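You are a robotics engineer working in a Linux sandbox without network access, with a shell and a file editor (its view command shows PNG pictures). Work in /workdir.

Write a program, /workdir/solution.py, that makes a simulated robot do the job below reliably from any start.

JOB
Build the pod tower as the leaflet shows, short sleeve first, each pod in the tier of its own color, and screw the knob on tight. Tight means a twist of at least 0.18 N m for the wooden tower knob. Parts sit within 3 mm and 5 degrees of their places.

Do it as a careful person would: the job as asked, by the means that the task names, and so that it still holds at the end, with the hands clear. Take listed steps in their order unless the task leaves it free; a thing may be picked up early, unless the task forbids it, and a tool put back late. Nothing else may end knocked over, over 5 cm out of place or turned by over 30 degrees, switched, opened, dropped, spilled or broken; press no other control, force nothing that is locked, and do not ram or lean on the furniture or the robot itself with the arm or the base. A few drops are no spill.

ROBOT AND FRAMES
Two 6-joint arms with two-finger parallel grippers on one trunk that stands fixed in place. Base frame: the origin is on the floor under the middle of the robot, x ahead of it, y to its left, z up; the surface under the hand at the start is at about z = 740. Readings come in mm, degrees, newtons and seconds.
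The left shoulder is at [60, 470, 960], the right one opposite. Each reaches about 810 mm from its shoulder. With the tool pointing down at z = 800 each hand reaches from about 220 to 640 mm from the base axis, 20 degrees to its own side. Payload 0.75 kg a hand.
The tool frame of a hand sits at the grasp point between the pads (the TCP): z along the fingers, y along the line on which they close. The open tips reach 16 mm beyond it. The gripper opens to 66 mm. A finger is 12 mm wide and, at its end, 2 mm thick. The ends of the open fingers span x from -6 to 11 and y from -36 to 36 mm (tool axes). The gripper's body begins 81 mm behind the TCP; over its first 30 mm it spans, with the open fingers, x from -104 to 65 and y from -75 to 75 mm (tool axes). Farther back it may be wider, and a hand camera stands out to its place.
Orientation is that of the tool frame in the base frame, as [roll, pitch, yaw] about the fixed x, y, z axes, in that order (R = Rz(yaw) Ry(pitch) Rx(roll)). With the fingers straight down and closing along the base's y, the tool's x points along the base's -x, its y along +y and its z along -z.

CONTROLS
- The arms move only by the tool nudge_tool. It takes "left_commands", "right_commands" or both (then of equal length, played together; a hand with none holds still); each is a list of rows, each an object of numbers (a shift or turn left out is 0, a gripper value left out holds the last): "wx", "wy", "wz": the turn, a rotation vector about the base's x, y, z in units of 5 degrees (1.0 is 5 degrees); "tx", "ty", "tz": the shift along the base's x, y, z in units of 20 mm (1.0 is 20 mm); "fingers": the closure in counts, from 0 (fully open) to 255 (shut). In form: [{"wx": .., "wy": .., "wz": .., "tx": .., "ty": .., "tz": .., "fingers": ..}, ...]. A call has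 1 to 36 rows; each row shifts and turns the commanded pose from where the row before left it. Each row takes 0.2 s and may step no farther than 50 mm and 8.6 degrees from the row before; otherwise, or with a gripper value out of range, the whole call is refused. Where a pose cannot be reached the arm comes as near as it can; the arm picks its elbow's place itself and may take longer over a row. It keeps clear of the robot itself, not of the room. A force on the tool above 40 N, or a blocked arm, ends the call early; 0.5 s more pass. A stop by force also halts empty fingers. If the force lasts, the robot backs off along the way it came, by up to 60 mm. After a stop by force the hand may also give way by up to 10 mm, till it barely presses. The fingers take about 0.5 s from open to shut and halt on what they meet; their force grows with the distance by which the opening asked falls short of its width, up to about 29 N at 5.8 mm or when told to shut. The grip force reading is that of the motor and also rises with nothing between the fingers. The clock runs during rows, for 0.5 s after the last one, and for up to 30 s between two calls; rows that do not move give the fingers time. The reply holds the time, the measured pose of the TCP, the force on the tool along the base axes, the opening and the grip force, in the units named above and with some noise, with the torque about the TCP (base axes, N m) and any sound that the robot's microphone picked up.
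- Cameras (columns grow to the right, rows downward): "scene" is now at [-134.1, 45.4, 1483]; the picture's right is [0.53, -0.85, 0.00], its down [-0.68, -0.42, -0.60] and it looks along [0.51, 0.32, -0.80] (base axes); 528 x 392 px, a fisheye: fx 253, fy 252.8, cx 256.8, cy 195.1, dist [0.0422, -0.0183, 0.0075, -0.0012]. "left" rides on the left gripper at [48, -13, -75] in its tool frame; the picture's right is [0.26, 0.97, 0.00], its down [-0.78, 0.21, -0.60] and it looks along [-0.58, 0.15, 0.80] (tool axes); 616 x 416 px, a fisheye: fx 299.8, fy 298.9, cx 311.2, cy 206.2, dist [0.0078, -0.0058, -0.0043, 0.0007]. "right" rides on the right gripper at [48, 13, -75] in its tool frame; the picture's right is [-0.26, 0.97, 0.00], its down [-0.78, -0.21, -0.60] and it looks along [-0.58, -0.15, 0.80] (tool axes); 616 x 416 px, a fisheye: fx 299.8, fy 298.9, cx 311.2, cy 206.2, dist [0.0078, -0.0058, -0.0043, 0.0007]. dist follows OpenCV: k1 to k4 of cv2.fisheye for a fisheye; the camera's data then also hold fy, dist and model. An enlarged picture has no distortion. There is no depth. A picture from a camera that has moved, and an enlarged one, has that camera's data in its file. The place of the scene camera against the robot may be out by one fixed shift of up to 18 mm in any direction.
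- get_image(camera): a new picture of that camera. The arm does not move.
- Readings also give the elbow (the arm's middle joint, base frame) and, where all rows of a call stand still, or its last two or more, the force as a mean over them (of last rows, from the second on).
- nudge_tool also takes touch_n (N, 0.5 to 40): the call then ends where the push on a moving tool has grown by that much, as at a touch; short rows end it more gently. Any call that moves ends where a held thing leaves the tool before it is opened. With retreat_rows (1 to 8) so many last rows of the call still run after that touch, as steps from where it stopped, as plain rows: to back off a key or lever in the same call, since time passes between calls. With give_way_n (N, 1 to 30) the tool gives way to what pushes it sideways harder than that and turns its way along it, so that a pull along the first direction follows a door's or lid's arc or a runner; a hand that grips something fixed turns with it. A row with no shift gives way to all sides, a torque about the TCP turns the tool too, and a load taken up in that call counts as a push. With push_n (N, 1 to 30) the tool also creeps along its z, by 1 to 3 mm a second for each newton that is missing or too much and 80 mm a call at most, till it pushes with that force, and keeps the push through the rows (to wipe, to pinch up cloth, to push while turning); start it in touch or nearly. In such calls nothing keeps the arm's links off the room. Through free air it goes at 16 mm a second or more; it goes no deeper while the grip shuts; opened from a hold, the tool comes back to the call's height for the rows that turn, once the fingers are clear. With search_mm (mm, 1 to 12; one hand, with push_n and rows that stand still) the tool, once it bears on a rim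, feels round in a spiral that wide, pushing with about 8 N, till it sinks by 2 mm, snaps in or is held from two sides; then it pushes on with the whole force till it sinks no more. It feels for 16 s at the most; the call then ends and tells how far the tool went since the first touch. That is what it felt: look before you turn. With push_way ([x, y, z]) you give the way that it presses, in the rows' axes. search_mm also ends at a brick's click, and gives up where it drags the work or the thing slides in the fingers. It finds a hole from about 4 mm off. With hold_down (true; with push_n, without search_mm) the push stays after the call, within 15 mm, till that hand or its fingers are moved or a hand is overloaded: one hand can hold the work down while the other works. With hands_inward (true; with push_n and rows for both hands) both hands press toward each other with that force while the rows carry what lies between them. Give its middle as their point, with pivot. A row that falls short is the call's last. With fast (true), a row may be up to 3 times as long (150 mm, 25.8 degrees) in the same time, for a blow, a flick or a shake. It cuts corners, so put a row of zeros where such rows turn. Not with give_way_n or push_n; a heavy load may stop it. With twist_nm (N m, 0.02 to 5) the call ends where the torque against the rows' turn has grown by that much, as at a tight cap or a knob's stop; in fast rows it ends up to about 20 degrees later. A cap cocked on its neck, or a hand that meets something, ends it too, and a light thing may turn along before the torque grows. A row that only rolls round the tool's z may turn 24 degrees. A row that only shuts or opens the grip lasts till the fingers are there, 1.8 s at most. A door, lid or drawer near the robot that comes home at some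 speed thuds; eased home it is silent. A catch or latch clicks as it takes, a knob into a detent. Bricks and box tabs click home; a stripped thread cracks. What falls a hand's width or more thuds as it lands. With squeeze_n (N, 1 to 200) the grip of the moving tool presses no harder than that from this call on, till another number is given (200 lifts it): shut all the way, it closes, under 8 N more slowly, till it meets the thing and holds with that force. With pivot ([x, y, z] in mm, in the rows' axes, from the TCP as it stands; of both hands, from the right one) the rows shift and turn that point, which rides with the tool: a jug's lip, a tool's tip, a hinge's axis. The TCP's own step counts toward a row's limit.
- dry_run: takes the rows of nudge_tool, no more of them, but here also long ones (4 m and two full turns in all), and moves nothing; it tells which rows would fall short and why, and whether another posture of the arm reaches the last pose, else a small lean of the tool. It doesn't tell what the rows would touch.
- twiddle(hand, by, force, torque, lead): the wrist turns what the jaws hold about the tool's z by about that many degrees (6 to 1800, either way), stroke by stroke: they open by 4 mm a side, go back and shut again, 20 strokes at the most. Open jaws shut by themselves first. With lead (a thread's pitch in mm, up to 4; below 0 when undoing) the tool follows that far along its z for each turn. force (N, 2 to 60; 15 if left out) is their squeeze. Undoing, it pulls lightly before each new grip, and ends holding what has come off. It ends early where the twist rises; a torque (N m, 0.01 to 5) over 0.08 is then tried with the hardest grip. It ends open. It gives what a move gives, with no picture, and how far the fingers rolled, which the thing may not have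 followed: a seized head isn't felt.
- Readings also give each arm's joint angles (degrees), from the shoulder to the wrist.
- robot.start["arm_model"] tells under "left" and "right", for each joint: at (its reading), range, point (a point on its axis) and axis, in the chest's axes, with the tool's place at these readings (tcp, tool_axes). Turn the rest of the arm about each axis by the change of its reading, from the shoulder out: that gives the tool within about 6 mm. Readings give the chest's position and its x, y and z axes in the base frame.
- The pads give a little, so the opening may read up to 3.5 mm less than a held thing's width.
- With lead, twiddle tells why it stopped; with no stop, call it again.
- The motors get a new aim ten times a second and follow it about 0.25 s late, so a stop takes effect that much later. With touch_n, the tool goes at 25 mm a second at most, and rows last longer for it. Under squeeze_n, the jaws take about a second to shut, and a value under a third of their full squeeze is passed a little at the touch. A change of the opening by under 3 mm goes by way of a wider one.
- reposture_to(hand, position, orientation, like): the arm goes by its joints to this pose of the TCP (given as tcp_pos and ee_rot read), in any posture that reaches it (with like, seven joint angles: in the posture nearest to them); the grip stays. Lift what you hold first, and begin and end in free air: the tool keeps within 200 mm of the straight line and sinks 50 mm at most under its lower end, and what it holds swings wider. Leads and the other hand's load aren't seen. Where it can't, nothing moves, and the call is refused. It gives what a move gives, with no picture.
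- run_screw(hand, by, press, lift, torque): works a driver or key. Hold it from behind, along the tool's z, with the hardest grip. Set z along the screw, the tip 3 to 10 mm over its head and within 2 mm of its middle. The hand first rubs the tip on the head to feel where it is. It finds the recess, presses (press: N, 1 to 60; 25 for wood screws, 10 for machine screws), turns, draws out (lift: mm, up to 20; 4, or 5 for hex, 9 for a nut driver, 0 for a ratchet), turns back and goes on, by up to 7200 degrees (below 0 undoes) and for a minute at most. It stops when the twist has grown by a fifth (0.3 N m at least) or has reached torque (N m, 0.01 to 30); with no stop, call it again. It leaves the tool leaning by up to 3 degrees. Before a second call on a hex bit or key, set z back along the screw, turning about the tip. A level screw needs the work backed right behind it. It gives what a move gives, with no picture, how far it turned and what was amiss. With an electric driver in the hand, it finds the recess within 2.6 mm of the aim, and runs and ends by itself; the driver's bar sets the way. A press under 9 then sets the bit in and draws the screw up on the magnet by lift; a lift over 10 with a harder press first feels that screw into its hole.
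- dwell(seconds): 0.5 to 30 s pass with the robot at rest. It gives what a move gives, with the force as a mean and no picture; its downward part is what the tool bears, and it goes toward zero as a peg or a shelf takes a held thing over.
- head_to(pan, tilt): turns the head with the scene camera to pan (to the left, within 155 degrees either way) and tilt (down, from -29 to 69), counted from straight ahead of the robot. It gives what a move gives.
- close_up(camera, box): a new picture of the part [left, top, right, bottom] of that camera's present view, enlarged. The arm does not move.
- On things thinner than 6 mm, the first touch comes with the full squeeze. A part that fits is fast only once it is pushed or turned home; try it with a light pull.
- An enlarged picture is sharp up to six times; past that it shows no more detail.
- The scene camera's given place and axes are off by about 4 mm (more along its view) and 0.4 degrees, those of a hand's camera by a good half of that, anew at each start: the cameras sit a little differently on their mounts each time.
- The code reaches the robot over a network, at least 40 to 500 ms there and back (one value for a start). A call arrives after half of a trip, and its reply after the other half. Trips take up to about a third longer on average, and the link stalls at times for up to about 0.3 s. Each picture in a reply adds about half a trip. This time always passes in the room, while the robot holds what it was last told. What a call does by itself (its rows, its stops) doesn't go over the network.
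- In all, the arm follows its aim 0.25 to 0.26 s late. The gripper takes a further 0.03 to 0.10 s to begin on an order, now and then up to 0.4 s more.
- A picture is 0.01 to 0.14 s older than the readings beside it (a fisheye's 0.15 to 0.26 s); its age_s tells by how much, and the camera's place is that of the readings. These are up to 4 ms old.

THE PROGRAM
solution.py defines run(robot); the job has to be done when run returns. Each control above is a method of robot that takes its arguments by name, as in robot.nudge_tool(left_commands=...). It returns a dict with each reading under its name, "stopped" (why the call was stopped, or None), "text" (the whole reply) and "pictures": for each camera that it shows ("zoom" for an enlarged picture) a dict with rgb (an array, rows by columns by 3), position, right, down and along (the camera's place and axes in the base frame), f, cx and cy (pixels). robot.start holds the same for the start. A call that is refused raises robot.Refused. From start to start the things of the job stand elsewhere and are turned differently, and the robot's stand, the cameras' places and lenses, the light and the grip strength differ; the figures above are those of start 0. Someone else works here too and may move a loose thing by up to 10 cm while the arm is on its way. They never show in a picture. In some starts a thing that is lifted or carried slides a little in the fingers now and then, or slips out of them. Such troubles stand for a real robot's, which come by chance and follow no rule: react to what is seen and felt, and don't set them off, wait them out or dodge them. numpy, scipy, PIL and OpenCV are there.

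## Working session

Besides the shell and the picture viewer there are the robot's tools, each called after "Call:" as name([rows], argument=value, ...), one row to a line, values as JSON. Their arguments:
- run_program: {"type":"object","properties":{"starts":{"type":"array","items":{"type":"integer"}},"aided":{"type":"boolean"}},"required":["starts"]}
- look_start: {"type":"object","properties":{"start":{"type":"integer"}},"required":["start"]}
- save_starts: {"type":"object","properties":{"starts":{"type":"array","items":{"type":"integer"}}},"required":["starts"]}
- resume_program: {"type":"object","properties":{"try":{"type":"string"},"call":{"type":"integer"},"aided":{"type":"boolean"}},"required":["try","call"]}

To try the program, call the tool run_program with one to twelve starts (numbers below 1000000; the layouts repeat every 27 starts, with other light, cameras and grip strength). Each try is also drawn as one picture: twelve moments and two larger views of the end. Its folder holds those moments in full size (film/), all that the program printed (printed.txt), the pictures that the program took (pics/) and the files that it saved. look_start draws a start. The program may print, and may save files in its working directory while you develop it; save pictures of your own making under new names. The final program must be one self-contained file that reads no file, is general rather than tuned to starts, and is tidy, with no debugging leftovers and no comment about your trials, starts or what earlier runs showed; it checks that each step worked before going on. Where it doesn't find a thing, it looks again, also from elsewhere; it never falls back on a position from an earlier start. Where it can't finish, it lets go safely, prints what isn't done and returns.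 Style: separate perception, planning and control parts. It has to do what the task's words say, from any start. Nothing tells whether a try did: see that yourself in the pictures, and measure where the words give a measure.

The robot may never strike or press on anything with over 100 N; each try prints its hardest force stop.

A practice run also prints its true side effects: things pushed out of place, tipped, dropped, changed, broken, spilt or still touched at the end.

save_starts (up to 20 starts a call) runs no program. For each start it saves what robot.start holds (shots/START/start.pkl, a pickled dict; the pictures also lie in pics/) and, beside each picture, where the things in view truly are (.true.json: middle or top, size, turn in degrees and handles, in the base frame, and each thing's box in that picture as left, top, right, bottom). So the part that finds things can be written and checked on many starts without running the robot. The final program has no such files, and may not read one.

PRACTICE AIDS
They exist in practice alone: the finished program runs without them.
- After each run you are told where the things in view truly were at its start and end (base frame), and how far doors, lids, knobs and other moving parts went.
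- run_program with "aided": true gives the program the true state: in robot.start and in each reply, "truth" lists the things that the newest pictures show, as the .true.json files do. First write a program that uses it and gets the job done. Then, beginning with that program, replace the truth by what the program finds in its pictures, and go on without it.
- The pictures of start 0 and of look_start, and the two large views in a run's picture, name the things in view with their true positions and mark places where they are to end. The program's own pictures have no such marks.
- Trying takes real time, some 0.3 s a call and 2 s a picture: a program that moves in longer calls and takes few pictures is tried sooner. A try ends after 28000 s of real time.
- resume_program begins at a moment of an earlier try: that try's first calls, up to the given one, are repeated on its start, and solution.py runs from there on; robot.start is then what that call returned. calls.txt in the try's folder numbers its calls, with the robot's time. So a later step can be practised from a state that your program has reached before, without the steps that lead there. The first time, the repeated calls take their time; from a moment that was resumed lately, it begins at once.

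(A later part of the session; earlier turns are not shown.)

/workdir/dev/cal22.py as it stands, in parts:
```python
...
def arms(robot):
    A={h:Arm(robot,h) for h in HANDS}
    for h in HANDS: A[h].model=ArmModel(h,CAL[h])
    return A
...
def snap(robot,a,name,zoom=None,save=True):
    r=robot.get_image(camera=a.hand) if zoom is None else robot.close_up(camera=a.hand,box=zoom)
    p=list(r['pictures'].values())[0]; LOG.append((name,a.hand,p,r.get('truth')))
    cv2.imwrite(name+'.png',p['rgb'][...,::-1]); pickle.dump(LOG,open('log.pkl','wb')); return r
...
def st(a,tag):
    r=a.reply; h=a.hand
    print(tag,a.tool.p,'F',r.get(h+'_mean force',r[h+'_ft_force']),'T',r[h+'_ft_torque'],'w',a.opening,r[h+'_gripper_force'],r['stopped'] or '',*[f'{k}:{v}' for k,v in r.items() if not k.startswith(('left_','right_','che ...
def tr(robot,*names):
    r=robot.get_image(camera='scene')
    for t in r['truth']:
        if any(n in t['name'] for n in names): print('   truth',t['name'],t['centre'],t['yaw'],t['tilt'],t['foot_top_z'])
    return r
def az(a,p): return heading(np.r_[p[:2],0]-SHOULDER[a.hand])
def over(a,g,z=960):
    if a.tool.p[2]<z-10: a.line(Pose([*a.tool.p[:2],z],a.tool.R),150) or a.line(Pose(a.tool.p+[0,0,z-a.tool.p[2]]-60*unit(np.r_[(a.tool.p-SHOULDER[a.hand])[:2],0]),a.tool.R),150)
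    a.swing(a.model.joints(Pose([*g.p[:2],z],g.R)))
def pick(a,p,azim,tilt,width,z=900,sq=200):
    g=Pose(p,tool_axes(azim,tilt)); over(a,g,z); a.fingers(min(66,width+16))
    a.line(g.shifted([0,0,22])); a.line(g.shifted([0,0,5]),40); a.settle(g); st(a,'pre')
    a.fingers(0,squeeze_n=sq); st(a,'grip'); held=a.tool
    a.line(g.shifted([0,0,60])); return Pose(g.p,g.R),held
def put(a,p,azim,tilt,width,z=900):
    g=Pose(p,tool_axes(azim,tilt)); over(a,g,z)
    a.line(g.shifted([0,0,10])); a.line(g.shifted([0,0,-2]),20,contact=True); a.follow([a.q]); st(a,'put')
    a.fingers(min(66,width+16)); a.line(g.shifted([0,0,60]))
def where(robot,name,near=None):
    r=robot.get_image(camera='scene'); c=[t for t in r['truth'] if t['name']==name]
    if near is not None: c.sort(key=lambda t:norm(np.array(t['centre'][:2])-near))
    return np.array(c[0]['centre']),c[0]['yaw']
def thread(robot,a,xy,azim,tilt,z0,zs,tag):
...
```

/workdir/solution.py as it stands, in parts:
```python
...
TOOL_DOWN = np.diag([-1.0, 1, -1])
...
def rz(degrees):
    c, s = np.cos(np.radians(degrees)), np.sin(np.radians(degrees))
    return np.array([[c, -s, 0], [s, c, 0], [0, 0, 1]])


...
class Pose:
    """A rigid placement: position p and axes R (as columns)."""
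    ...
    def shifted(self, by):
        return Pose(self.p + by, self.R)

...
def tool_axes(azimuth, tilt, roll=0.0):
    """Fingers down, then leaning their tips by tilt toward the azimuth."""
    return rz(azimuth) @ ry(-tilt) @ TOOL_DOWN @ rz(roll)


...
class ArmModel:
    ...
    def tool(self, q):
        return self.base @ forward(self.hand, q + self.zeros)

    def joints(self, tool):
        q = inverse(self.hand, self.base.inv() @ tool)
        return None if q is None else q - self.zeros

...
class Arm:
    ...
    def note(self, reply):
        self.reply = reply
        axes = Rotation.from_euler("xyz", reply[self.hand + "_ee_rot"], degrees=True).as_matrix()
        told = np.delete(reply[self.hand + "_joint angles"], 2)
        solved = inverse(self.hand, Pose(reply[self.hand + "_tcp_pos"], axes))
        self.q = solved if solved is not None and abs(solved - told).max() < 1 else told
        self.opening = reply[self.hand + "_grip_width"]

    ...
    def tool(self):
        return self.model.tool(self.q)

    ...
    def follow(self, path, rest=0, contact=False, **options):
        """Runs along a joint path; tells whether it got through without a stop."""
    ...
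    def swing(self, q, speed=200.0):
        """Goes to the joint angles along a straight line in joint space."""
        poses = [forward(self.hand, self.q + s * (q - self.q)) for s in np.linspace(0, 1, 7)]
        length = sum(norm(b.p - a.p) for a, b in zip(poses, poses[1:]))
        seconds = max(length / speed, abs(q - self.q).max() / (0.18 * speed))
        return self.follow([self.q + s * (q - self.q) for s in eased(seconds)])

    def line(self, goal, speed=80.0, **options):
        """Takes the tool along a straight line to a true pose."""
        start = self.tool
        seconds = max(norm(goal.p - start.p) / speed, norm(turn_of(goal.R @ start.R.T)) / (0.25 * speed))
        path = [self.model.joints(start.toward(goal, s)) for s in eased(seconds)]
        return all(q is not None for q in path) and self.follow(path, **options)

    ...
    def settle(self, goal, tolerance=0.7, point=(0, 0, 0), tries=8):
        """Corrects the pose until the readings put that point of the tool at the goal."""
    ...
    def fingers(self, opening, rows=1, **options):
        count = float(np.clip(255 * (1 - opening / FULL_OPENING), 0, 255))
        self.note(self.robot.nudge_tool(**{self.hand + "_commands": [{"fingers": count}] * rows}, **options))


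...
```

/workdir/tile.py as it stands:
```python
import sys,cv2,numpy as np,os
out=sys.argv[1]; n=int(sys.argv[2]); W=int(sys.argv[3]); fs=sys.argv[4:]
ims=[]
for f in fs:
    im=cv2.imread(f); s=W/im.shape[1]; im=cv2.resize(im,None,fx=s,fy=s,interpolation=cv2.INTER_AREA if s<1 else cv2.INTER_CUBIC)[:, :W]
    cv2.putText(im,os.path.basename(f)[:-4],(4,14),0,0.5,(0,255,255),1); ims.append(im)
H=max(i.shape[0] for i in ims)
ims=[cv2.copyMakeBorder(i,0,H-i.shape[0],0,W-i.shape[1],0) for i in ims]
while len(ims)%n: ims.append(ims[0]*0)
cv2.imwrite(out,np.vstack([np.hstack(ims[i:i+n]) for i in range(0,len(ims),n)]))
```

Call:
resume_program(try="015_start22", call=135, aided=true)

```text
start 22: the program ran to its end; ended at 388 s after 110 calls; force stops 2, the hardest at 46 N; side effects: tower knob is still touched; picture: runs/016_start22/film.png
truly, at the start (base frame, mm): pod tower foot middle [549.0, 51.0, 824.0], turned 78.0 degrees; short spacer sleeve middle [288.0, 333.0, 754.0], turned 109.0 degrees; red tower tier middle [549.0, 231.0, 752.0], turned -90.0 degrees; dark roast pod middle [370.0, 460.0, 762.0], turned -122.0 degrees; dark roast pod middle [296.0, 25.0, 762.0], turned 87.0 degrees; dark roast pod middle [410.0, -199.0, 762.0], turned 163.0 degrees; dark roast pod middle [423.0, 340.0, 762.0], turned 176.0 degrees; long spacer sleeve middle [390.0, 130.0, 767.0], turned 108.0 degrees; green tower tier middle [569.0, -173.0, 752.0], turned -167.0 degrees; decaf pod middle [439.0, -107.0, 762.0], turned 122.0 degrees; decaf pod middle [295.0, 153.0, 762.0], turned -168.0 degrees; decaf pod middle [357.0, 239.0, 762.0], turned -116.0 degrees; decaf pod middle [311.0, -143.0, 762.0], turned -65.0 degrees; brass ferrule middle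 [357.0, 75.0, 746.0], turned 13.0 degrees; wooden tower knob middle [433.0, 24.0, 757.0], turned -70.0 degrees; leaflet middle [768.0, 4.0, 873.0], turned -86.0 degrees
truly, at the end (base frame, mm): pod tower foot middle [420.0, 77.0, 824.0], turned 78.0 degrees; red tower tier middle [420.0, 76.0, 794.0], turned -101.0 degrees; dark roast pod middle [370.0, 460.0, 762.0], turned -122.0 degrees; dark roast pod middle [296.0, 25.0, 762.0], turned 87.0 degrees; dark roast pod middle [410.0, -199.0, 762.0], turned 163.0 degrees; dark roast pod middle [423.0, 340.0, 762.0], turned 176.0 degrees; long spacer sleeve middle [471.0, 434.0, 767.0], turned 152.0 degrees; green tower tier middle [420.0, 77.0, 818.0], turned -101.0 degrees; decaf pod middle [439.0, -107.0, 762.0], turned 122.0 degrees; decaf pod middle [295.0, 153.0, 762.0], turned -168.0 degrees; decaf pod middle [357.0, 239.0, 762.0], turned -116.0 degrees; decaf pod middle [311.0, -143.0, 762.0], turned -65.0 degrees; brass ferrule middle [420.0, 77.0, 889.0], turned 19.0 degrees; wooden tower knob middle [420.0, 77.0, 924.0], turned -68.0 degrees; whole shallot middle [322.0, -451.0, 755.0], turned -20.0 degrees; rosemary carton middle [470.0, -445.0, 751.0], turned -5.0 degrees
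truly, parts that move: brown mailer left inner wall turns from 90 (shut) to 0 (open) degrees: 0 at the start, 0 to 0 on the way, 0 at the end
07, 0.02, 0.02] w 18.3 27.0  stops so far:2, the hardest at 46 N
to 904 [419.01  77.33 907.05] F [0.1, 1.0, 0.8] T [-0.03, 0.0, 0.0] w 18.3 27.1  stops so far:2, the hardest at 46 N
to 894 [418.97  77.75 901.43] F [0.6, 0.9, 1.7] T [-0.05, 0.04, 0.0] w 18.3 27.1  stops so far:2, the hardest at 46 N
to 887 [418.27  78.17 893.54] F [-1.2, 0.7, 2.1] T [-0.04, 0.04, 0.0] w 18.3 26.9  stops so far:2, the hardest at 46 N
open [418.08  77.98 890.93] F [1.98, 2.91, 0.02] T [-0.06, 0.03, 0.02] w 36.5 0.0  stops so far:2, the hardest at 46 N
   truth pod tower foot [420.0, 77.0, 824.0] 78.0 0 [740.0, 909.0]
   truth green tower tier [420.0, 77.0, 818.0] -101.0 0 [806.0, 830.0]
pre [279.06 419.97 757.4 ] F [0.8, -0.3, 1.1] T [0.0, 0.04, 0.02] w 44.4 0.1  stops so far:2, the hardest at 46 N
grip [279.64 420.38 757.09] F [0.5, -0.1, 3.99] T [-0.01, -0.04, 0.04] w 25.2 26.7  stops so far:2, the hardest at 46 N
q [46.72 37.4  58.53  2.95 82.96  0.6 ]
hover [420.03  77.01 930.19] F [2.9, -3.4, 0.5] T [0.06, 0.07, 0.0] w 25.2 27.1  stops so far:2, the hardest at 46 N
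to 922 [419.86  76.7  921.18] F [3.2, -2.9, 0.0] T [0.0, 0.04, 0.0] w 25.2 27.7  stops so far:2, the hardest at 46 N
to 914 [419.8   76.69 913.67] F [1.4, -3.2, 1.3] T [0.07, 0.02, 0.01] w 25.2 27.7  stops so far:2, the hardest at 46 N
to 903 [419.92  76.77 903.87] F [0.7, -0.6, 0.5] T [0.06, 0.01, -0.01] w 25.2 27.0  stops so far:2, the hardest at 46 N
open [422.06  77.14 902.43] F [0.79, -1.42, 0.71] T [0.1, 0.03, 0.01] w 44.1 0.0  stops so far:2, the hardest at 46 N
   truth pod tower foot [420.0, 77.0, 824.0] 78.0 0 [740.0, 909.0]
   truth brass ferrule [420.0, 77.0, 889.0] 19.0 3 [883.0, 896.0]
pre [449.71 522.35 771.79] F [-0.4, -0.1, 0.7] T [0.03, -0.05, 0.03] w 50.2 0.1  stops so far:2, the hardest at 46 N
grip [449.11 522.17 770.51] F [-0.16, -0.11, 0.53] T [0.01, 0.01, -0.04] w 32.5 26.8  stops so far:2, the hardest at 46 N
q [46.72 37.08 56.31  2.95 85.5   0.6 ]
hover [420.29  77.41 944.15] F [3.6, -3.9, 0.1] T [0.01, 0.05, -0.01] w 32.5 26.8  stops so far:2, the hardest at 46 N
to 939 [419.77  77.21 938.16] F [1.5, -0.3, -0.1] T [-0.01, 0.01, 0.0] w 32.5 26.8  stops so far:2, the hardest at 46 N
to 936 [419.39  76.91 938.11] F [-1.2, 1.8, -0.3] T [0.03, 0.05, 0.01] w 32.5 26.2  stops so far:2, the hardest at 46 N
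to 933 [420.35  76.1  937.84] F [0.7, -0.6, 8.5] T [0.16, 0.1, 0.0] w 32.5 26.9  stops so far:2, the hardest at 46 N
   truth wooden tower knob [420.0, 77.0, 924.0] -68.0 0 [907.0, 941.0]
```

```bash
cd /workdir/runs/016_start22; cut -c1-220 printed.txt | head -30; python3 ../../tile.py ../../m1.png 3 520 s0.png f0.png f0z.png f1.png f2.png k0.png k0z.png k1.png t2.png; tail -4 calls.txt
```

```text
pre [471.54 430.84 787.04] F [-2.3, 0.4, 0.2] T [-0.02, -0.02, 0.0] w 36.8 0.0 
grip [471.94 430.93 786.94] F [-2.61, 0.27, 0.95] T [-0.03, 0.0, 0.03] w 18.6 26.9 
q [46.74 28.52 68.46  2.91 71.91  0.63]
hover [420.23  77.14 961.3 ] F [-1.8, 2.5, 0.1] T [0.02, 0.07, 0.01] w 0.0 21.1 
to 949 [419.79  76.9  948.38] F [0.3, -0.1, 0.8] T [0.08, 0.05, -0.02] w 0.0 21.3 
to 927 [421.03  76.36 927.1 ] F [0.3, -0.5, 1.4] T [0.06, 0.07, 0.02] w 0.0 21.3 
to 887 [421.95  74.65 912.46] F [-0.5, -0.5, 5.5] T [0.01, 0.09, -0.02] w 5.2 13.8 stopped in row 9 (left hand): the force on the tool passed its limit at 46 N (the readings are from after the stop); the commanded pose i
to 856 [423.11  72.54 900.79] F [-2.3, 3.3, 6.0] T [0.09, 0.03, -0.05] w 5.2 26.6 stopped in row 14 (left hand): the force on the tool passed its limit at 43 N (the readings are from after the stop); the commanded pose i
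open [423.12  72.44 900.99] F [-0.82, 1.21, 0.27] T [-0.04, -0.02, 0.01] w 36.2 0.1  stops so far:2, the hardest at 46 N
   truth pod tower foot [420.0, 77.0, 824.0] 78.0 0 [740.0, 909.0]
   truth long spacer sleeve [471.0, 434.0, 767.0] 152.0 0 [740.0, 794.0]
[ 34.3   46.11  82.27 -26.46  24.42  44.8 ]
pre [ 569.23 -173.23  764.79] F [-0.3, -0.2, -2.1] T [0.04, -0.06, 0.02] w 36.0 0.0  stops so far:2, the hardest at 46 N
grip [ 569.08 -173.26  765.2 ] F [0.05, 0.05, -0.53] T [0.04, -0.06, 0.01] w 18.3 27.6  stops so far:2, the hardest at 46 N
   truth green tower tier [570.0, -173.0, 812.0] -168.0 1 [799.0, 825.0]
q [ 53.5   47.95  43.15  12.54  61.32 -25.81]
hover [420.38  77.3  939.17] F [0.3, 0.2, -1.3] T [0.01, -0.04, -0.02] w 18.3 26.7  stops so far:2, the hardest at 46 N
to 926 [420.01  76.35 926.14] F [2.4, 4.1, 0.3] T [-0.06, 0.04, 0.01] w 18.3 26.9  stops so far:2, the hardest at 46 N
to 914 [418.47  76.51 911.05] F [1.7, 3.2, 0.0] T [-0.07, 0.02, 0.02] w 18.3 27.0  stops so far:2, the hardest at 46 N
to 904 [419.01  77.33 907.05] F [0.1, 1.0, 0.8] T [-0.03, 0.0, 0.0] w 18.3 27.1  stops so far:2, the hardest at 46 N
to 894 [418.97  77.75 901.43] F [0.6, 0.9, 1.7] T [-0.05, 0.04, 0.0] w 18.3 27.1  stops so far:2, the hardest at 46 N
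to 887 [418.27  78.17 893.54] F [-1.2, 0.7, 2.1] T [-0.04, 0.04, 0.0] w 18.3 26.9  stops so far:2, the hardest at 46 N
open [418.08  77.98 890.93] F [1.98, 2.91, 0.02] T [-0.06, 0.03, 0.02] w 36.5 0.0  stops so far:2, the hardest at 46 N
   truth pod tower foot [420.0, 77.0, 824.0] 78.0 0 [740.0, 909.0]
   truth green tower tier [420.0, 77.0, 818.0] -101.0 0 [806.0, 830.0]
pre [279.06 419.97 757.4 ] F [0.8, -0.3, 1.1] T [0.0, 0.04, 0.02] w 44.4 0.1  stops so far:2, the hardest at 46 N
grip [279.64 420.38 757.09] F [0.5, -0.1, 3.99] T [-0.01, -0.04, 0.04] w 25.2 26.7  stops so far:2, the hardest at 46 N
q [46.72 37.4  58.53  2.95 82.96  0.6 ]
hover [420.03  77.01 930.19] F [2.9, -3.4, 0.5] T [0.06, 0.07, 0.0] w 25.2 27.1  stops so far:2, the hardest at 46 N
to 922 [419.86  76.7  921.18] F [3.2, -2.9, 0.0] T [0.0, 0.04, 0.0] w 25.2 27.7  stops so far:2, the hardest at 46 N
242 386.9 s nudge_tool
243 387.1 s get_image
244 388.0 s nudge_tool
245 388.1 s get_image
```

View /workdir/m1.png

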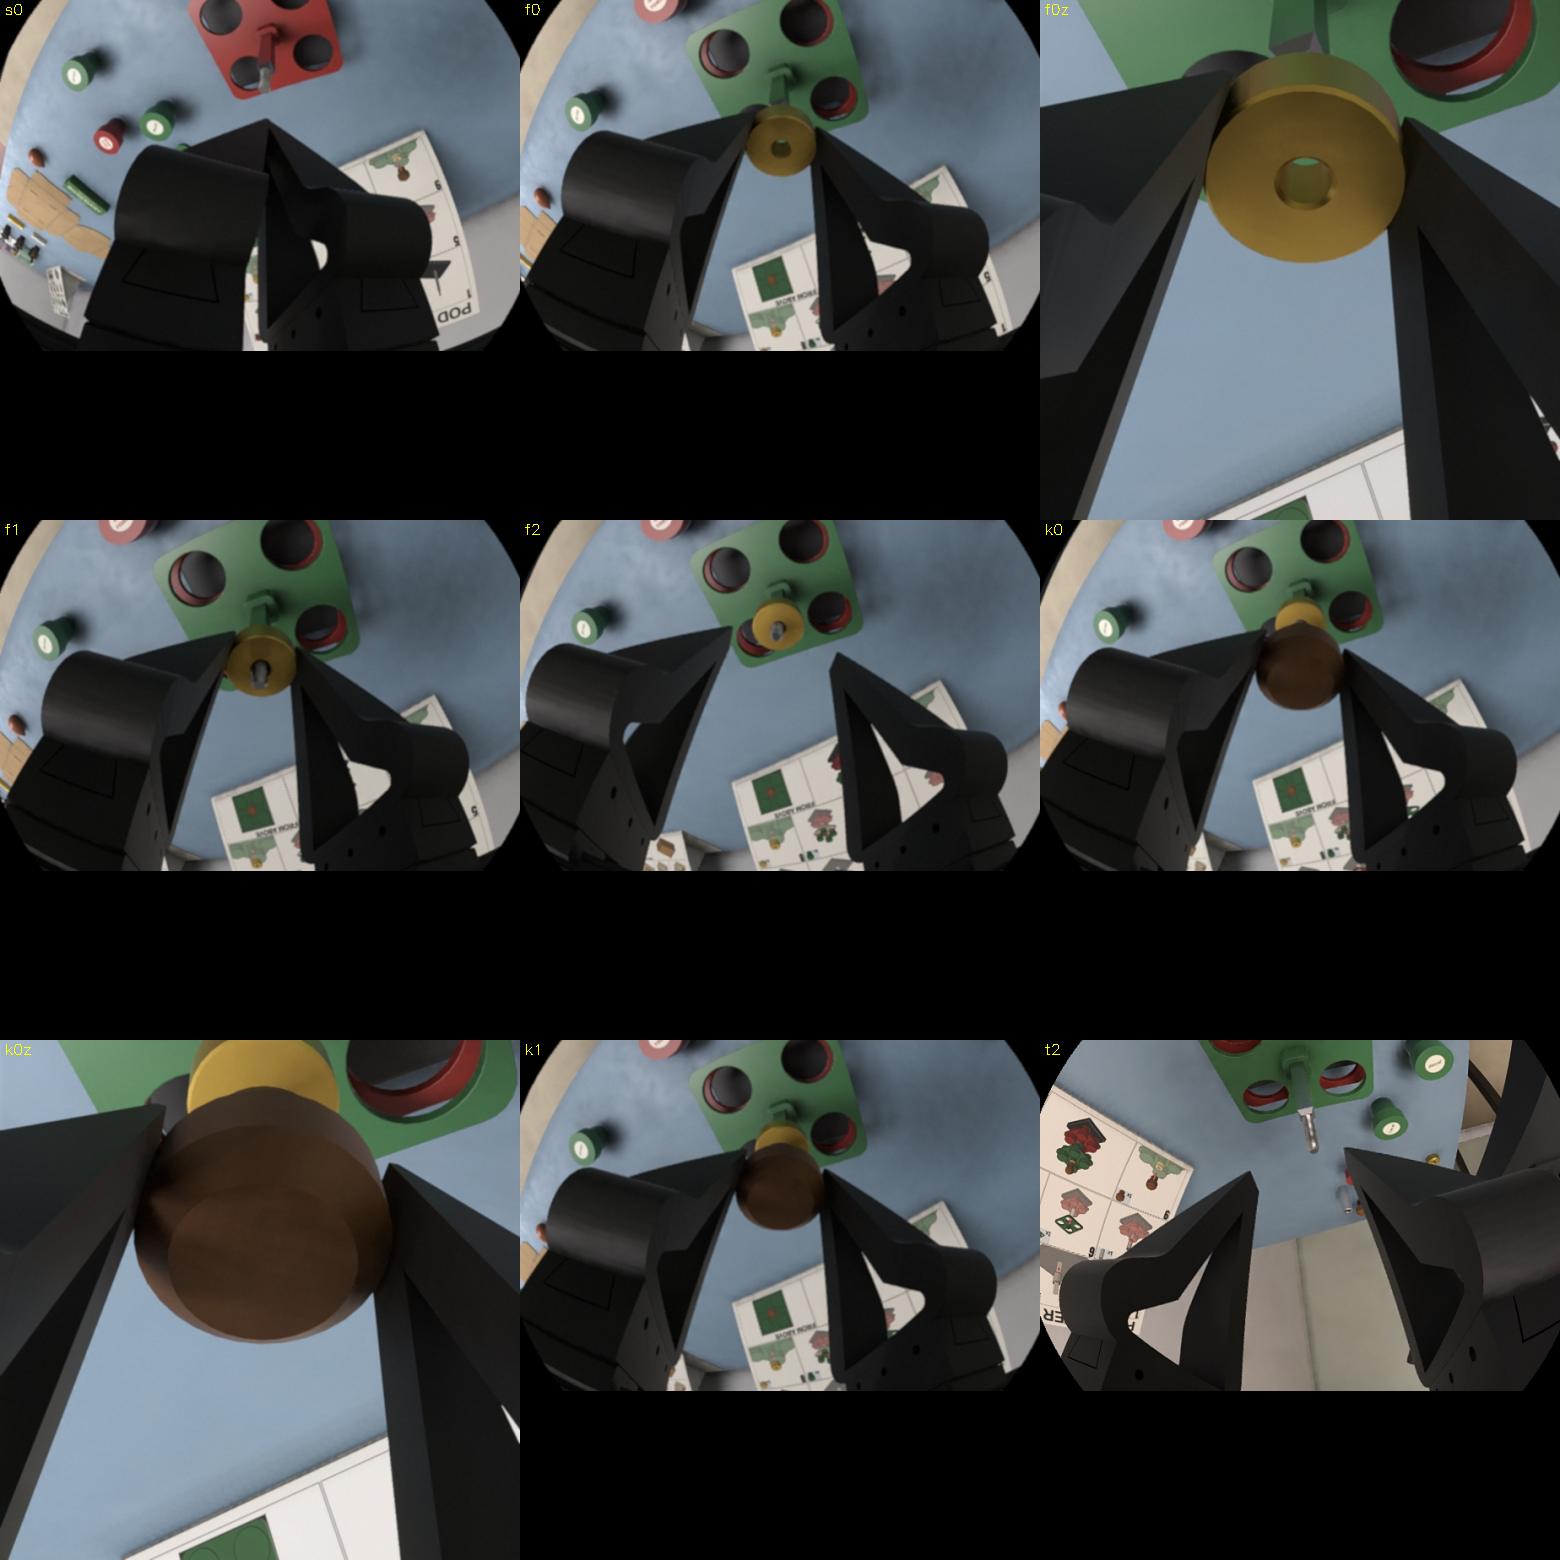

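```bash
cd /workdir/dev; cat > x3.py <<'E'
def run(robot):
    A=arms(robot); a=A['left']; b=A['right']
    for i in range(5):
        r=robot.twiddle(hand='left',by=1080,force=15,torque=0.25,lead=1); a.note(r); st(a,'tw'); print(r['t'],a.q); tr(robot,'knob','foot','ferr')
        if i==0: print(r['text'])
    snap(robot,a,'k')
E
cat src/00* src/10* src/60* cal22.py x3.py > ../solution.py
```

```text
(no output)
```

Call:
resume_program(try="016_start22", call=244, aided=true)

```text
start 22: the program ran to its end; ended at 390 s after 11 calls; force stops 2, the hardest at 56 N; side effects: none; picture: runs/017_start22/film.png
truly, at the start (base frame, mm): pod tower foot middle [549.0, 51.0, 824.0], turned 78.0 degrees; short spacer sleeve middle [288.0, 333.0, 754.0], turned 109.0 degrees; red tower tier middle [549.0, 231.0, 752.0], turned -90.0 degrees; dark roast pod middle [370.0, 460.0, 762.0], turned -122.0 degrees; dark roast pod middle [296.0, 25.0, 762.0], turned 87.0 degrees; dark roast pod middle [410.0, -199.0, 762.0], turned 163.0 degrees; dark roast pod middle [423.0, 340.0, 762.0], turned 176.0 degrees; long spacer sleeve middle [390.0, 130.0, 767.0], turned 108.0 degrees; green tower tier middle [569.0, -173.0, 752.0], turned -167.0 degrees; decaf pod middle [439.0, -107.0, 762.0], turned 122.0 degrees; decaf pod middle [295.0, 153.0, 762.0], turned -168.0 degrees; decaf pod middle [357.0, 239.0, 762.0], turned -116.0 degrees; decaf pod middle [311.0, -143.0, 762.0], turned -65.0 degrees; brass ferrule middle [357.0, 75.0, 746.0], turned 13.0 degrees; wooden tower knob middle [433.0, 24.0, 757.0], turned -70.0 degrees; leaflet middle [768.0, 4.0, 873.0], turned -86.0 degrees
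truly, at the end (base frame, mm): pod tower foot middle [420.0, 77.0, 824.0], turned 79.0 degrees; red tower tier middle [420.0, 77.0, 794.0], turned -101.0 degrees; dark roast pod middle [370.0, 460.0, 762.0], turned -122.0 degrees; dark roast pod middle [296.0, 25.0, 762.0], turned 87.0 degrees; dark roast pod middle [410.0, -199.0, 762.0], turned 163.0 degrees; dark roast pod middle [423.0, 340.0, 762.0], turned 176.0 degrees; long spacer sleeve middle [397.0, -27.0, 767.0], turned 96.0 degrees; green tower tier middle [420.0, 78.0, 818.0], turned -101.0 degrees; decaf pod middle [439.0, -107.0, 762.0], turned 122.0 degrees; decaf pod middle [295.0, 153.0, 762.0], turned -168.0 degrees; decaf pod middle [357.0, 239.0, 762.0], turned -116.0 degrees; decaf pod middle [311.0, -143.0, 762.0], turned -65.0 degrees; brass ferrule middle [279.0, 420.0, 746.0], turned 53.0 degrees; wooden tower knob middle [450.0, 522.0, 757.0], turned -13.0 degrees; whole shallot middle [322.0, -451.0, 755.0], turned -20.0 degrees; rosemary carton middle [470.0, -445.0, 751.0], turned -5.0 degrees
truly, parts that move: brown mailer left inner wall turns from 90 (shut) to 0 (open) degrees: 0 at the start, 0 to 0 on the way, 0 at the end
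52, 1.48, -1.41]
left_ft_torque: [-0.01, -0.04, -0.01]
left_grip_width: 0.0
left_gripper_force: 20.8
left_joint angles: [46.3, 46.8, 0.0, 38.4, 7.9, 99.5, -2.7]
left_elbow: [238.9, 283.0, 1122.0]
right_tcp_pos: [300.1, -400.6, 966.7]
right_ee_rot: [-178.6, 2.0, 177.0]
right_ft_force: [-0.3, -0.7, -1.1]
right_mean force: [0.02, -0.14, 0.01]
right_ft_torque: [0.04, 0.01, -0.01]
right_grip_width: 36.5
right_gripper_force: 0.2
right_joint angles: [17.7, -18.5, 0.0, 127.4, -2.2, 69.7, 21.4]
right_elbow: [23.0, -481.9, 1263.0]
chest position: [0.0, 0.1, 959.9]
chest axes: [[1.0, 0.0, 0.0], [0.0, 1.0, 0.0], [0.0, 0.0, 1.0]]
head pan, tilt: [0.1, 44.9]
stops so far: 2, the hardest at 56 N
fingers rolled: 0.0
strokes: 0
stopped: the jaws are shut, and hold nothing
tw [418.03  60.4  949.06] F [-1.01, 0.99, -1.46] T [-0.01, -0.05, 0.01] w 0.0 21.1 the jaws are shut, and hold nothing stops so far:2, the hardest at 56 N fingers rolled:0.0 strokes:0
382.5 [46.26 46.76 38.31  7.91 99.49 -2.65]
   truth pod tower foot [420.0, 77.0, 824.0] 79.0 0 [740.0, 909.0]
   truth brass ferrule [279.0, 420.0, 746.0] 53.0 0 [740.0, 752.0]
   truth wooden tower knob [450.0, 522.0, 757.0] -13.0 0 [740.0, 774.0]
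tw [418.13  60.4  949.95] F [-0.7, 0.85, -0.75] T [0.02, -0.05, -0.02] w 0.0 20.9 the jaws are shut, and hold nothing stops so far:2, the hardest at 56 N fingers rolled:0.0 strokes:0
384.8 [46.25 46.68 38.28  7.91 99.5  -2.66]
   truth pod tower foot [420.0, 77.0, 824.0] 79.0 0 [740.0, 909.0]
   truth brass ferrule [279.0, 420.0, 746.0] 53.0 0 [740.0, 752.0]
   truth wooden tower knob [450.0, 522.0, 757.0] -13.0 0 [740.0, 774.0]
tw [418.23  60.3  950.45] F [-0.61, 0.6, -1.11] T [-0.05, -0.01, 0.05] w 0.0 20.5 the jaws are shut, and hold nothing stops so far:2, the hardest at 56 N fingers rolled:0.0 strokes:0
387.1 [46.25 46.62 38.3   7.92 99.45 -2.67]
   truth pod tower foot [420.0, 77.0, 824.0] 79.0 0 [740.0, 909.0]
   truth brass ferrule [279.0, 420.0, 746.0] 53.0 0 [740.0, 752.0]
   truth wooden tower knob [450.0, 522.0, 757.0] -13.0 0 [740.0, 774.0]
tw [418.33  60.29 950.85] F [-0.22, 0.07, -0.78] T [-0.01, -0.01, 0.02] w 0.0 20.6 the jaws are shut, and hold nothing stops so far:2, the hardest at 56 N fingers rolled:0.0 strokes:0
389.3 [46.24 46.66 38.14  7.92 99.56 -2.66]
   truth pod tower foot [420.0, 77.0, 824.0] 79.0 0 [740.0, 909.0]
   truth brass ferrule [279.0, 420.0, 746.0] 53.0 0 [740.0, 752.0]
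   truth wooden tower knob [450.0, 522.0, 757.0] -13.0 0 [740.0, 774.0]
```

```bash
cd /workdir/dev; cat > x3.py <<'E'
def run(robot):
    A=arms(robot); b=A['right']
    A['right'].swing(A['right'].model.joints(Pose([300,-520,1060],TOOL_DOWN)))
    robot.head_to(pan=0,tilt=45)
    a=A['left']
    for p,to,w,t in (([390,130,788],[470,430],21,10),([357,75,757],[280,420],28,0),([433,24,772],[450,520],34,10)):
        pick(a,p,az(a,p),t,w,860); put(a,[*to,p[2]],az(a,to),t,w,860)
    R=tool_axes(-12,48); g=Pose([549,51,815],R)
    over(a,Pose([470,68,960],R)); a.fingers(36)
    a.line(g.shifted(-60*rz(-12)[:,0])); a.line(g,40); a.settle(g)
    a.fingers(0)
    g=Pose([420,80,817],tool_axes(-12,48))
    a.line(g,40,contact=True)
    a.follow([a.q]); a.fingers(36); a.line(a.tool.shifted(-40*rz(-12)[:,0]+[0,0,40]),40); over(a,Pose([300,300,0],TOOL_DOWN))
    xy=where(robot,'pod tower foot')[0][:2]
    p=[*where(robot,'brass ferrule')[0][:2],757.5]
    pick(a,p,az(a,p),0,28,900)
    z0=909+17.5
    thread(robot,a,xy,az(a,xy),0,z0,[z0-4,z0-12,z0-23],'f')
    a.fingers(44); a.line(a.tool.shifted([0,0,50])); tr(robot,'foot','ferr')
    p=[*where(robot,'wooden tower knob')[0][:2],772]
    pick(a,p,az(a,p),0,34,950)
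    z0=909+32
    thread(robot,a,xy,az(a,xy),0,z0,[z0-2,z0-5],'k'); tr(robot,'knob')
    for i in range(7):
        r=robot.twiddle(hand='left',by=1080,force=15,torque=0.25,lead=1); a.note(r); st(a,'tw'); print(r['t'],a.q); tr(robot,'knob','foot','ferr')
    snap(robot,a,'k')
E
cat src/00* src/10* src/60* cal22.py x3.py > ../solution.py
```

```text
(no output)
```

Call:
run_program(starts=[49], aided=true)

```text
start 49: the program ran to its end; ended at 665 s after 126 calls; force stops 0; side effects: none; picture: runs/018_start49/film.png
truly, at the start (base frame, mm): pod tower foot middle [549.0, 51.0, 824.0], turned 78.0 degrees; short spacer sleeve middle [288.0, 333.0, 754.0], turned 109.0 degrees; red tower tier middle [549.0, 231.0, 752.0], turned -90.0 degrees; dark roast pod middle [370.0, 460.0, 762.0], turned -122.0 degrees; dark roast pod middle [296.0, 25.0, 762.0], turned 87.0 degrees; dark roast pod middle [410.0, -199.0, 762.0], turned 163.0 degrees; dark roast pod middle [423.0, 340.0, 762.0], turned 176.0 degrees; long spacer sleeve middle [390.0, 129.0, 767.0], turned 108.0 degrees; green tower tier middle [569.0, -174.0, 752.0], turned -167.0 degrees; decaf pod middle [439.0, -107.0, 762.0], turned 122.0 degrees; decaf pod middle [295.0, 153.0, 762.0], turned -168.0 degrees; decaf pod middle [358.0, 239.0, 762.0], turned -116.0 degrees; decaf pod middle [311.0, -143.0, 762.0], turned -65.0 degrees; brass ferrule middle [357.0, 75.0, 746.0], turned 13.0 degrees; wooden tower knob middle [433.0, 23.0, 757.0], turned -70.0 degrees; leaflet middle [768.0, 4.0, 873.0], turned -86.0 degrees
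truly, at the end (base frame, mm): pod tower foot middle [418.0, 86.0, 824.0], turned 68.0 degrees; short spacer sleeve middle [288.0, 333.0, 754.0], turned 109.0 degrees; red tower tier middle [549.0, 231.0, 752.0], turned -90.0 degrees; dark roast pod middle [370.0, 460.0, 762.0], turned -122.0 degrees; dark roast pod middle [296.0, 25.0, 762.0], turned 87.0 degrees; dark roast pod middle [410.0, -199.0, 762.0], turned 163.0 degrees; dark roast pod middle [423.0, 340.0, 762.0], turned 176.0 degrees; long spacer sleeve middle [472.0, 430.0, 767.0], turned 150.0 degrees; green tower tier middle [569.0, -174.0, 752.0], turned -167.0 degrees; decaf pod middle [439.0, -107.0, 762.0], turned 122.0 degrees; decaf pod middle [295.0, 153.0, 762.0], turned -168.0 degrees; decaf pod middle [358.0, 239.0, 762.0], turned -116.0 degrees; decaf pod middle [311.0, -143.0, 762.0], turned -65.0 degrees; brass ferrule middle [418.0, 86.0, 889.0], turned 150.0 degrees; wooden tower knob middle [418.0, 86.0, 912.0], turned -146.0 degrees; whole shallot middle [322.0, -451.0, 755.0], turned -20.0 degrees
0] 75.0 0 [740.0, 909.0]
   truth brass ferrule [429.0, 90.0, 890.0] -171.0 2 [883.0, 896.0]
   truth wooden tower knob [429.0, 90.0, 917.0] -160.0 0 [900.0, 934.0]
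tw [430.87  88.33 891.39] F [0.05, -0.44, 0.22] T [0.03, 0.05, -0.02] w 65.9 0.0  fingers rolled:720.0 strokes:5
364.4 [  45.27   38.22   64.65    2.26   75.34 -149.28]
   truth pod tower foot [428.0, 90.0, 824.0] 75.0 0 [740.0, 909.0]
   truth brass ferrule [429.0, 90.0, 890.0] -174.0 1 [883.0, 896.0]
   truth wooden tower knob [428.0, 90.0, 916.0] -79.0 0 [899.0, 933.0]
tw [429.34  88.9  899.27] F [-2.13, 2.05, -0.9] T [-0.06, -0.02, 0.0] w 39.5 0.1  fingers rolled:900.0 strokes:6
425.6 [  45.28   37.76   63.94    2.45   76.85 -147.05]
   truth pod tower foot [428.0, 90.0, 824.0] 75.0 0 [740.0, 909.0]
   truth brass ferrule [428.0, 90.0, 890.0] 8.0 3 [882.0, 897.0]
   truth wooden tower knob [428.0, 90.0, 914.0] 15.0 0 [897.0, 931.0]
tw [426.05  88.21 886.85] F [-0.12, 0.08, -0.3] T [0.0, 0.01, 0.03] w 40.7 0.1  fingers rolled:614.0 strokes:7
487.2 [  45.48   38.15   65.68    2.74   74.91 -145.09]
   truth pod tower foot [426.0, 89.0, 824.0] 74.0 0 [740.0, 909.0]
   truth brass ferrule [426.0, 88.0, 889.0] 116.0 3 [882.0, 896.0]
   truth wooden tower knob [426.0, 89.0, 914.0] 26.0 0 [897.0, 931.0]
tw [420.13  89.21 870.26] F [2.89, -3.25, -0.05] T [0.0, 0.02, -0.02] w 59.2 0.1  fingers rolled:910.0 strokes:6
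557.2 [  45.99   38.49   68.34    2.42   72.41 -152.81]
   truth pod tower foot [423.0, 88.0, 824.0] 71.0 0 [740.0, 909.0]
   truth brass ferrule [422.0, 88.0, 890.0] -87.0 2 [883.0, 896.0]
   truth wooden tower knob [423.0, 88.0, 913.0] -55.0 0 [896.0, 930.0]
tw [419.98  80.77 874.91] F [0.55, -0.55, 0.11] T [0.05, 0.04, -0.03] w 65.9 0.1 it turns too hard, or the strokes slip, at about 0.18 N m fingers rolled:367.0 strokes:6
644.4 [ 46.32  38.3   67.78   3.29  71.56 -26.31]
   truth pod tower foot [418.0, 86.0, 824.0] 68.0 0 [740.0, 909.0]
   truth brass ferrule [418.0, 86.0, 889.0] -136.0 0 [883.0, 895.0]
   truth wooden tower knob [418.0, 86.0, 912.0] -72.0 0 [895.0, 929.0]
tw [416.73  79.87 874.7 ] F [0.66, -0.52, 0.29] T [0.04, 0.05, 0.04] w 33.2 0.1 the twist at the wrist rose to the torque asked for fingers rolled:69.0 strokes:2
663.6 [ 46.46  38.77  66.95   3.79  72.97 -60.33]
   truth pod tower foot [418.0, 86.0, 824.0] 68.0 0 [740.0, 909.0]
   truth brass ferrule [418.0, 86.0, 889.0] 150.0 0 [883.0, 895.0]
   truth wooden tower knob [418.0, 86.0, 912.0] -146.0 0 [895.0, 929.0]
```

```bash
cd /workdir/runs/018_start49; grep -n -A40 -m1 "truth wooden" printed.txt | cut -c1-330
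```

```text
25:   truth wooden tower knob [435.0, 93.0, 923.0] -65.0 1 [906.0, 941.0]
26-tw [431.56  96.78 895.96] F [-0.11, -0.83, -1.0] T [-0.06, -0.02, 0.04] w 65.5 0.1  fingers rolled:870.0 strokes:6
27-298.2 [  44.55   36.69   66.48    2.33   74.98 -146.93]
28-   truth pod tower foot [429.0, 90.0, 824.0] 75.0 0 [740.0, 909.0]
29-   truth brass ferrule [429.0, 90.0, 890.0] -171.0 2 [883.0, 896.0]
30-   truth wooden tower knob [429.0, 90.0, 917.0] -160.0 0 [900.0, 934.0]
31-tw [430.87  88.33 891.39] F [0.05, -0.44, 0.22] T [0.03, 0.05, -0.02] w 65.9 0.0  fingers rolled:720.0 strokes:5
32-364.4 [  45.27   38.22   64.65    2.26   75.34 -149.28]
33-   truth pod tower foot [428.0, 90.0, 824.0] 75.0 0 [740.0, 909.0]
34-   truth brass ferrule [429.0, 90.0, 890.0] -174.0 1 [883.0, 896.0]
35-   truth wooden tower knob [428.0, 90.0, 916.0] -79.0 0 [899.0, 933.0]
36-tw [429.34  88.9  899.27] F [-2.13, 2.05, -0.9] T [-0.06, -0.02, 0.0] w 39.5 0.1  fingers rolled:900.0 strokes:6
37-425.6 [  45.28   37.76   63.94    2.45   76.85 -147.05]
38-   truth pod tower foot [428.0, 90.0, 824.0] 75.0 0 [740.0, 909.0]
39-   truth brass ferrule [428.0, 90.0, 890.0] 8.0 3 [882.0, 897.0]
40-   truth wooden tower knob [428.0, 90.0, 914.0] 15.0 0 [897.0, 931.0]
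41-tw [426.05  88.21 886.85] F [-0.12, 0.08, -0.3] T [0.0, 0.01, 0.03] w 40.7 0.1  fingers rolled:614.0 strokes:7
42-487.2 [  45.48   38.15   65.68    2.74   74.91 -145.09]
43-   truth pod tower foot [426.0, 89.0, 824.0] 74.0 0 [740.0, 909.0]
44-   truth brass ferrule [426.0, 88.0, 889.0] 116.0 3 [882.0, 896.0]
45-   truth wooden tower knob [426.0, 89.0, 914.0] 26.0 0 [897.0, 931.0]
46-tw [420.13  89.21 870.26] F [2.89, -3.25, -0.05] T [0.0, 0.02, -0.02] w 59.2 0.1  fingers rolled:910.0 strokes:6
47-557.2 [  45.99   38.49   68.34    2.42   72.41 -152.81]
48-   truth pod tower foot [423.0, 88.0, 824.0] 71.0 0 [740.0, 909.0]
49-   truth brass ferrule [422.0, 88.0, 890.0] -87.0 2 [883.0, 896.0]
50-   truth wooden tower knob [423.0, 88.0, 913.0] -55.0 0 [896.0, 930.0]
51-tw [419.98  80.77 874.91] F [0.55, -0.55, 0.11] T [0.05, 0.04, -0.03] w 65.9 0.1 it turns too hard, or the strokes slip, at about 0.18 N m fingers rolled:367.0 strokes:6
52-644.4 [ 46.32  38.3   67.78   3.29  71.56 -26.31]
53-   truth pod tower foot [418.0, 86.0, 824.0] 68.0 0 [740.0, 909.0]
54-   truth brass ferrule [418.0, 86.0, 889.0] -136.0 0 [883.0, 895.0]
55-   truth wooden tower knob [418.0, 86.0, 912.0] -72.0 0 [895.0, 929.0]
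56-tw [416.73  79.87 874.7 ] F [0.66, -0.52, 0.29] T [0.04, 0.05, 0.04] w 33.2 0.1 the twist at the wrist rose to the torque asked for fingers rolled:69.0 strokes:2
57-663.6 [ 46.46  38.77  66.95   3.79  72.97 -60.33]
58-   truth pod tower foot [418.0, 86.0, 824.0] 68.0 0 [740.0, 909.0]
59-   truth brass ferrule [418.0, 86.0, 889.0] 150.0 0 [883.0, 895.0]
60-   truth wooden tower knob [418.0, 86.0, 912.0] -146.0 0 [895.0, 929.0]
```

```bash
cd /workdir/dev; python3 - <<'E'
s=open('x3.py').read()
s=s[:s.index("    for i in range(7):")]
s+='''    xy=where(robot,'pod tower foot')[0][:2]; z=z0-5
    for i in range(14):
        q=a.q.copy(); s=-1
        n=int(abs(-160-q[5])/8)+1
        path=[np.r_[q[:5],r] for r in np.linspace(q[5],-160,n+1)[1:]]
        for k,pq in enumerate(path):
            t=a.model.tool(pq); path[k]=a.model.joints(t.shifted([0,0,-3-k/n]))
        ok=a.follow(path,contact=True,twist_nm=0.2); st(a,'turn'); print(a.q); tr(robot,'knob','foot')
        if not ok:
            print(a.reply['text'])
            for k in range(8):
                a.follow([a.q+[0,0,0,0,0,-1.0-k]],contact=True,rest=2); st(a,'more'); print(a.q); tr(robot,'knob','foot')
            break
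        a.follow([a.q]); z=a.tool.p[2]; a.fingers(46)
        q=a.q.copy(); a.follow([np.r_[q[:5],r] for r in np.linspace(q[5],160,41)[1:]]); st(a,'back')
        xy=where(robot,'pod tower foot')[0][:2]; z=where(robot,'wooden tower knob')[0][2]+15
        g=Pose([*xy,z],tool_axes(az(a,xy),0,-160)); a.settle(g); a.fingers(0); st(a,'regrip')
    a.follow([a.q]);a.fingers(46); tr(robot,'knob','foot')
'''
open('x3.py','w').write(s)
E
cat src/00* src/10* src/60* cal22.py x3.py > ../solution.py
```

```text
(no output)
```

Call:
run_program(starts=[49], aided=true)

```text
start 49: the program ran to its end; ended at 482 s after 243 calls; force stops 0; side effects: none; picture: runs/019_start49/film.png
truly, at the start (base frame, mm): pod tower foot middle [549.0, 51.0, 824.0], turned 78.0 degrees; short spacer sleeve middle [288.0, 333.0, 754.0], turned 109.0 degrees; red tower tier middle [549.0, 231.0, 752.0], turned -90.0 degrees; dark roast pod middle [370.0, 460.0, 762.0], turned -122.0 degrees; dark roast pod middle [296.0, 25.0, 762.0], turned 87.0 degrees; dark roast pod middle [410.0, -199.0, 762.0], turned 163.0 degrees; dark roast pod middle [423.0, 340.0, 762.0], turned 176.0 degrees; long spacer sleeve middle [390.0, 129.0, 767.0], turned 108.0 degrees; green tower tier middle [569.0, -174.0, 752.0], turned -167.0 degrees; decaf pod middle [439.0, -107.0, 762.0], turned 122.0 degrees; decaf pod middle [295.0, 153.0, 762.0], turned -168.0 degrees; decaf pod middle [358.0, 239.0, 762.0], turned -116.0 degrees; decaf pod middle [311.0, -143.0, 762.0], turned -65.0 degrees; brass ferrule middle [357.0, 75.0, 746.0], turned 13.0 degrees; wooden tower knob middle [433.0, 23.0, 757.0], turned -70.0 degrees; leaflet middle [768.0, 4.0, 873.0], turned -86.0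 degrees
truly, at the end (base frame, mm): pod tower foot middle [435.0, 93.0, 824.0], turned 79.0 degrees; short spacer sleeve middle [288.0, 333.0, 754.0], turned 109.0 degrees; red tower tier middle [549.0, 231.0, 752.0], turned -90.0 degrees; dark roast pod middle [370.0, 460.0, 762.0], turned -122.0 degrees; dark roast pod middle [296.0, 25.0, 762.0], turned 87.0 degrees; dark roast pod middle [410.0, -199.0, 762.0], turned 163.0 degrees; dark roast pod middle [423.0, 340.0, 762.0], turned 176.0 degrees; long spacer sleeve middle [471.0, 430.0, 767.0], turned 150.0 degrees; green tower tier middle [569.0, -174.0, 752.0], turned -167.0 degrees; decaf pod middle [439.0, -107.0, 762.0], turned 122.0 degrees; decaf pod middle [295.0, 153.0, 762.0], turned -168.0 degrees; decaf pod middle [358.0, 239.0, 762.0], turned -116.0 degrees; decaf pod middle [311.0, -143.0, 762.0], turned -65.0 degrees; brass ferrule middle [435.0, 93.0, 889.0], turned 17.0 degrees; wooden tower knob middle [435.0, 93.0, 912.0], turned 39.0 degrees; whole shallot middle [322.0, -451.0, 755.0], turned -20.0 degrees
ition: [-0.2, -0.0, 959.9]
chest axes: [[1.0, 0.0, 0.0001], [0.0, 1.0, 0.0], [-0.0001, 0.0, 1.0]]
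head pan, tilt: [0.0, 45.1]
stopped in row 3 (left hand): the torque grew by the amount asked; the commanded pose is now the measured one
more [435.03  92.22 928.24] F [-1.51, 1.61, -0.44] T [0.0, -0.09, 0.06] w 32.3 24.8 
[ 44.39  36.97  59.72   2.98  81.83 151.46]
   truth pod tower foot [435.0, 93.0, 824.0] 79.0 0 [740.0, 909.0]
   truth wooden tower knob [435.0, 93.0, 912.0] 49.0 0 [895.0, 929.0]
more [435.03  92.22 928.24] F [-1.29, 1.2, -0.59] T [-0.03, -0.05, 0.06] w 32.3 25.0 
[ 44.39  36.97  59.72   2.98  81.83 151.46]
   truth pod tower foot [435.0, 93.0, 824.0] 79.0 0 [740.0, 909.0]
   truth wooden tower knob [435.0, 93.0, 912.0] 49.0 0 [895.0, 929.0]
more [435.03  92.22 928.24] F [-1.44, 1.49, -0.68] T [-0.04, -0.02, 0.08] w 32.3 25.0 
[ 44.39  36.98  59.7    2.99  81.86 151.15]
   truth pod tower foot [435.0, 93.0, 824.0] 79.0 0 [740.0, 909.0]
   truth wooden tower knob [435.0, 93.0, 912.0] 49.0 0 [895.0, 929.0]
more [434.93  92.23 928.24] F [-1.8, 1.43, -1.39] T [-0.1, -0.09, 0.14] w 32.3 25.2 
[ 44.38  37.02  59.64   3.01  81.94 150.05]
   truth pod tower foot [435.0, 93.0, 824.0] 79.0 0 [740.0, 909.0]
   truth wooden tower knob [435.0, 93.0, 912.0] 47.0 0 [895.0, 929.0]
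more [435.03  92.23 928.23] F [-0.86, 0.0, -0.58] T [0.01, -0.1, 0.13] w 32.3 25.3 
[ 44.37  37.02  59.65   3.03  81.92 147.83]
   truth pod tower foot [435.0, 93.0, 824.0] 79.0 0 [740.0, 909.0]
   truth wooden tower knob [435.0, 93.0, 912.0] 45.0 0 [895.0, 929.0]
more [435.03  92.22 928.24] F [0.19, -0.35, 1.05] T [0.04, 0.11, 0.18] w 32.3 25.0 
[ 44.38  36.97  59.73   2.99  81.83 145.16]
   truth pod tower foot [435.0, 93.0, 824.0] 79.0 0 [740.0, 909.0]
   truth wooden tower knob [435.0, 93.0, 912.0] 42.0 0 [895.0, 929.0]
more [435.04  92.22 928.24] F [-0.09, -0.74, 0.8] T [0.01, 0.22, 0.25] w 32.3 24.8 
[ 44.39  37.06  59.57   2.98  82.   142.07]
   truth pod tower foot [435.0, 93.0, 824.0] 79.0 0 [740.0, 909.0]
   truth wooden tower knob [435.0, 93.0, 912.0] 40.0 0 [895.0, 929.0]
more [435.13  92.12 928.23] F [1.02, -2.15, 2.55] T [0.02, 0.22, 0.34] w 32.3 25.6 
[ 44.36  37.03  59.63   3.06  81.89 138.13]
   truth pod tower foot [435.0, 93.0, 824.0] 79.0 0 [740.0, 909.0]
   truth wooden tower knob [435.0, 93.0, 912.0] 38.0 0 [895.0, 929.0]
   truth pod tower foot [435.0, 93.0, 824.0] 79.0 0 [740.0, 909.0]
   truth wooden tower knob [435.0, 93.0, 912.0] 39.0 0 [895.0, 929.0]
```

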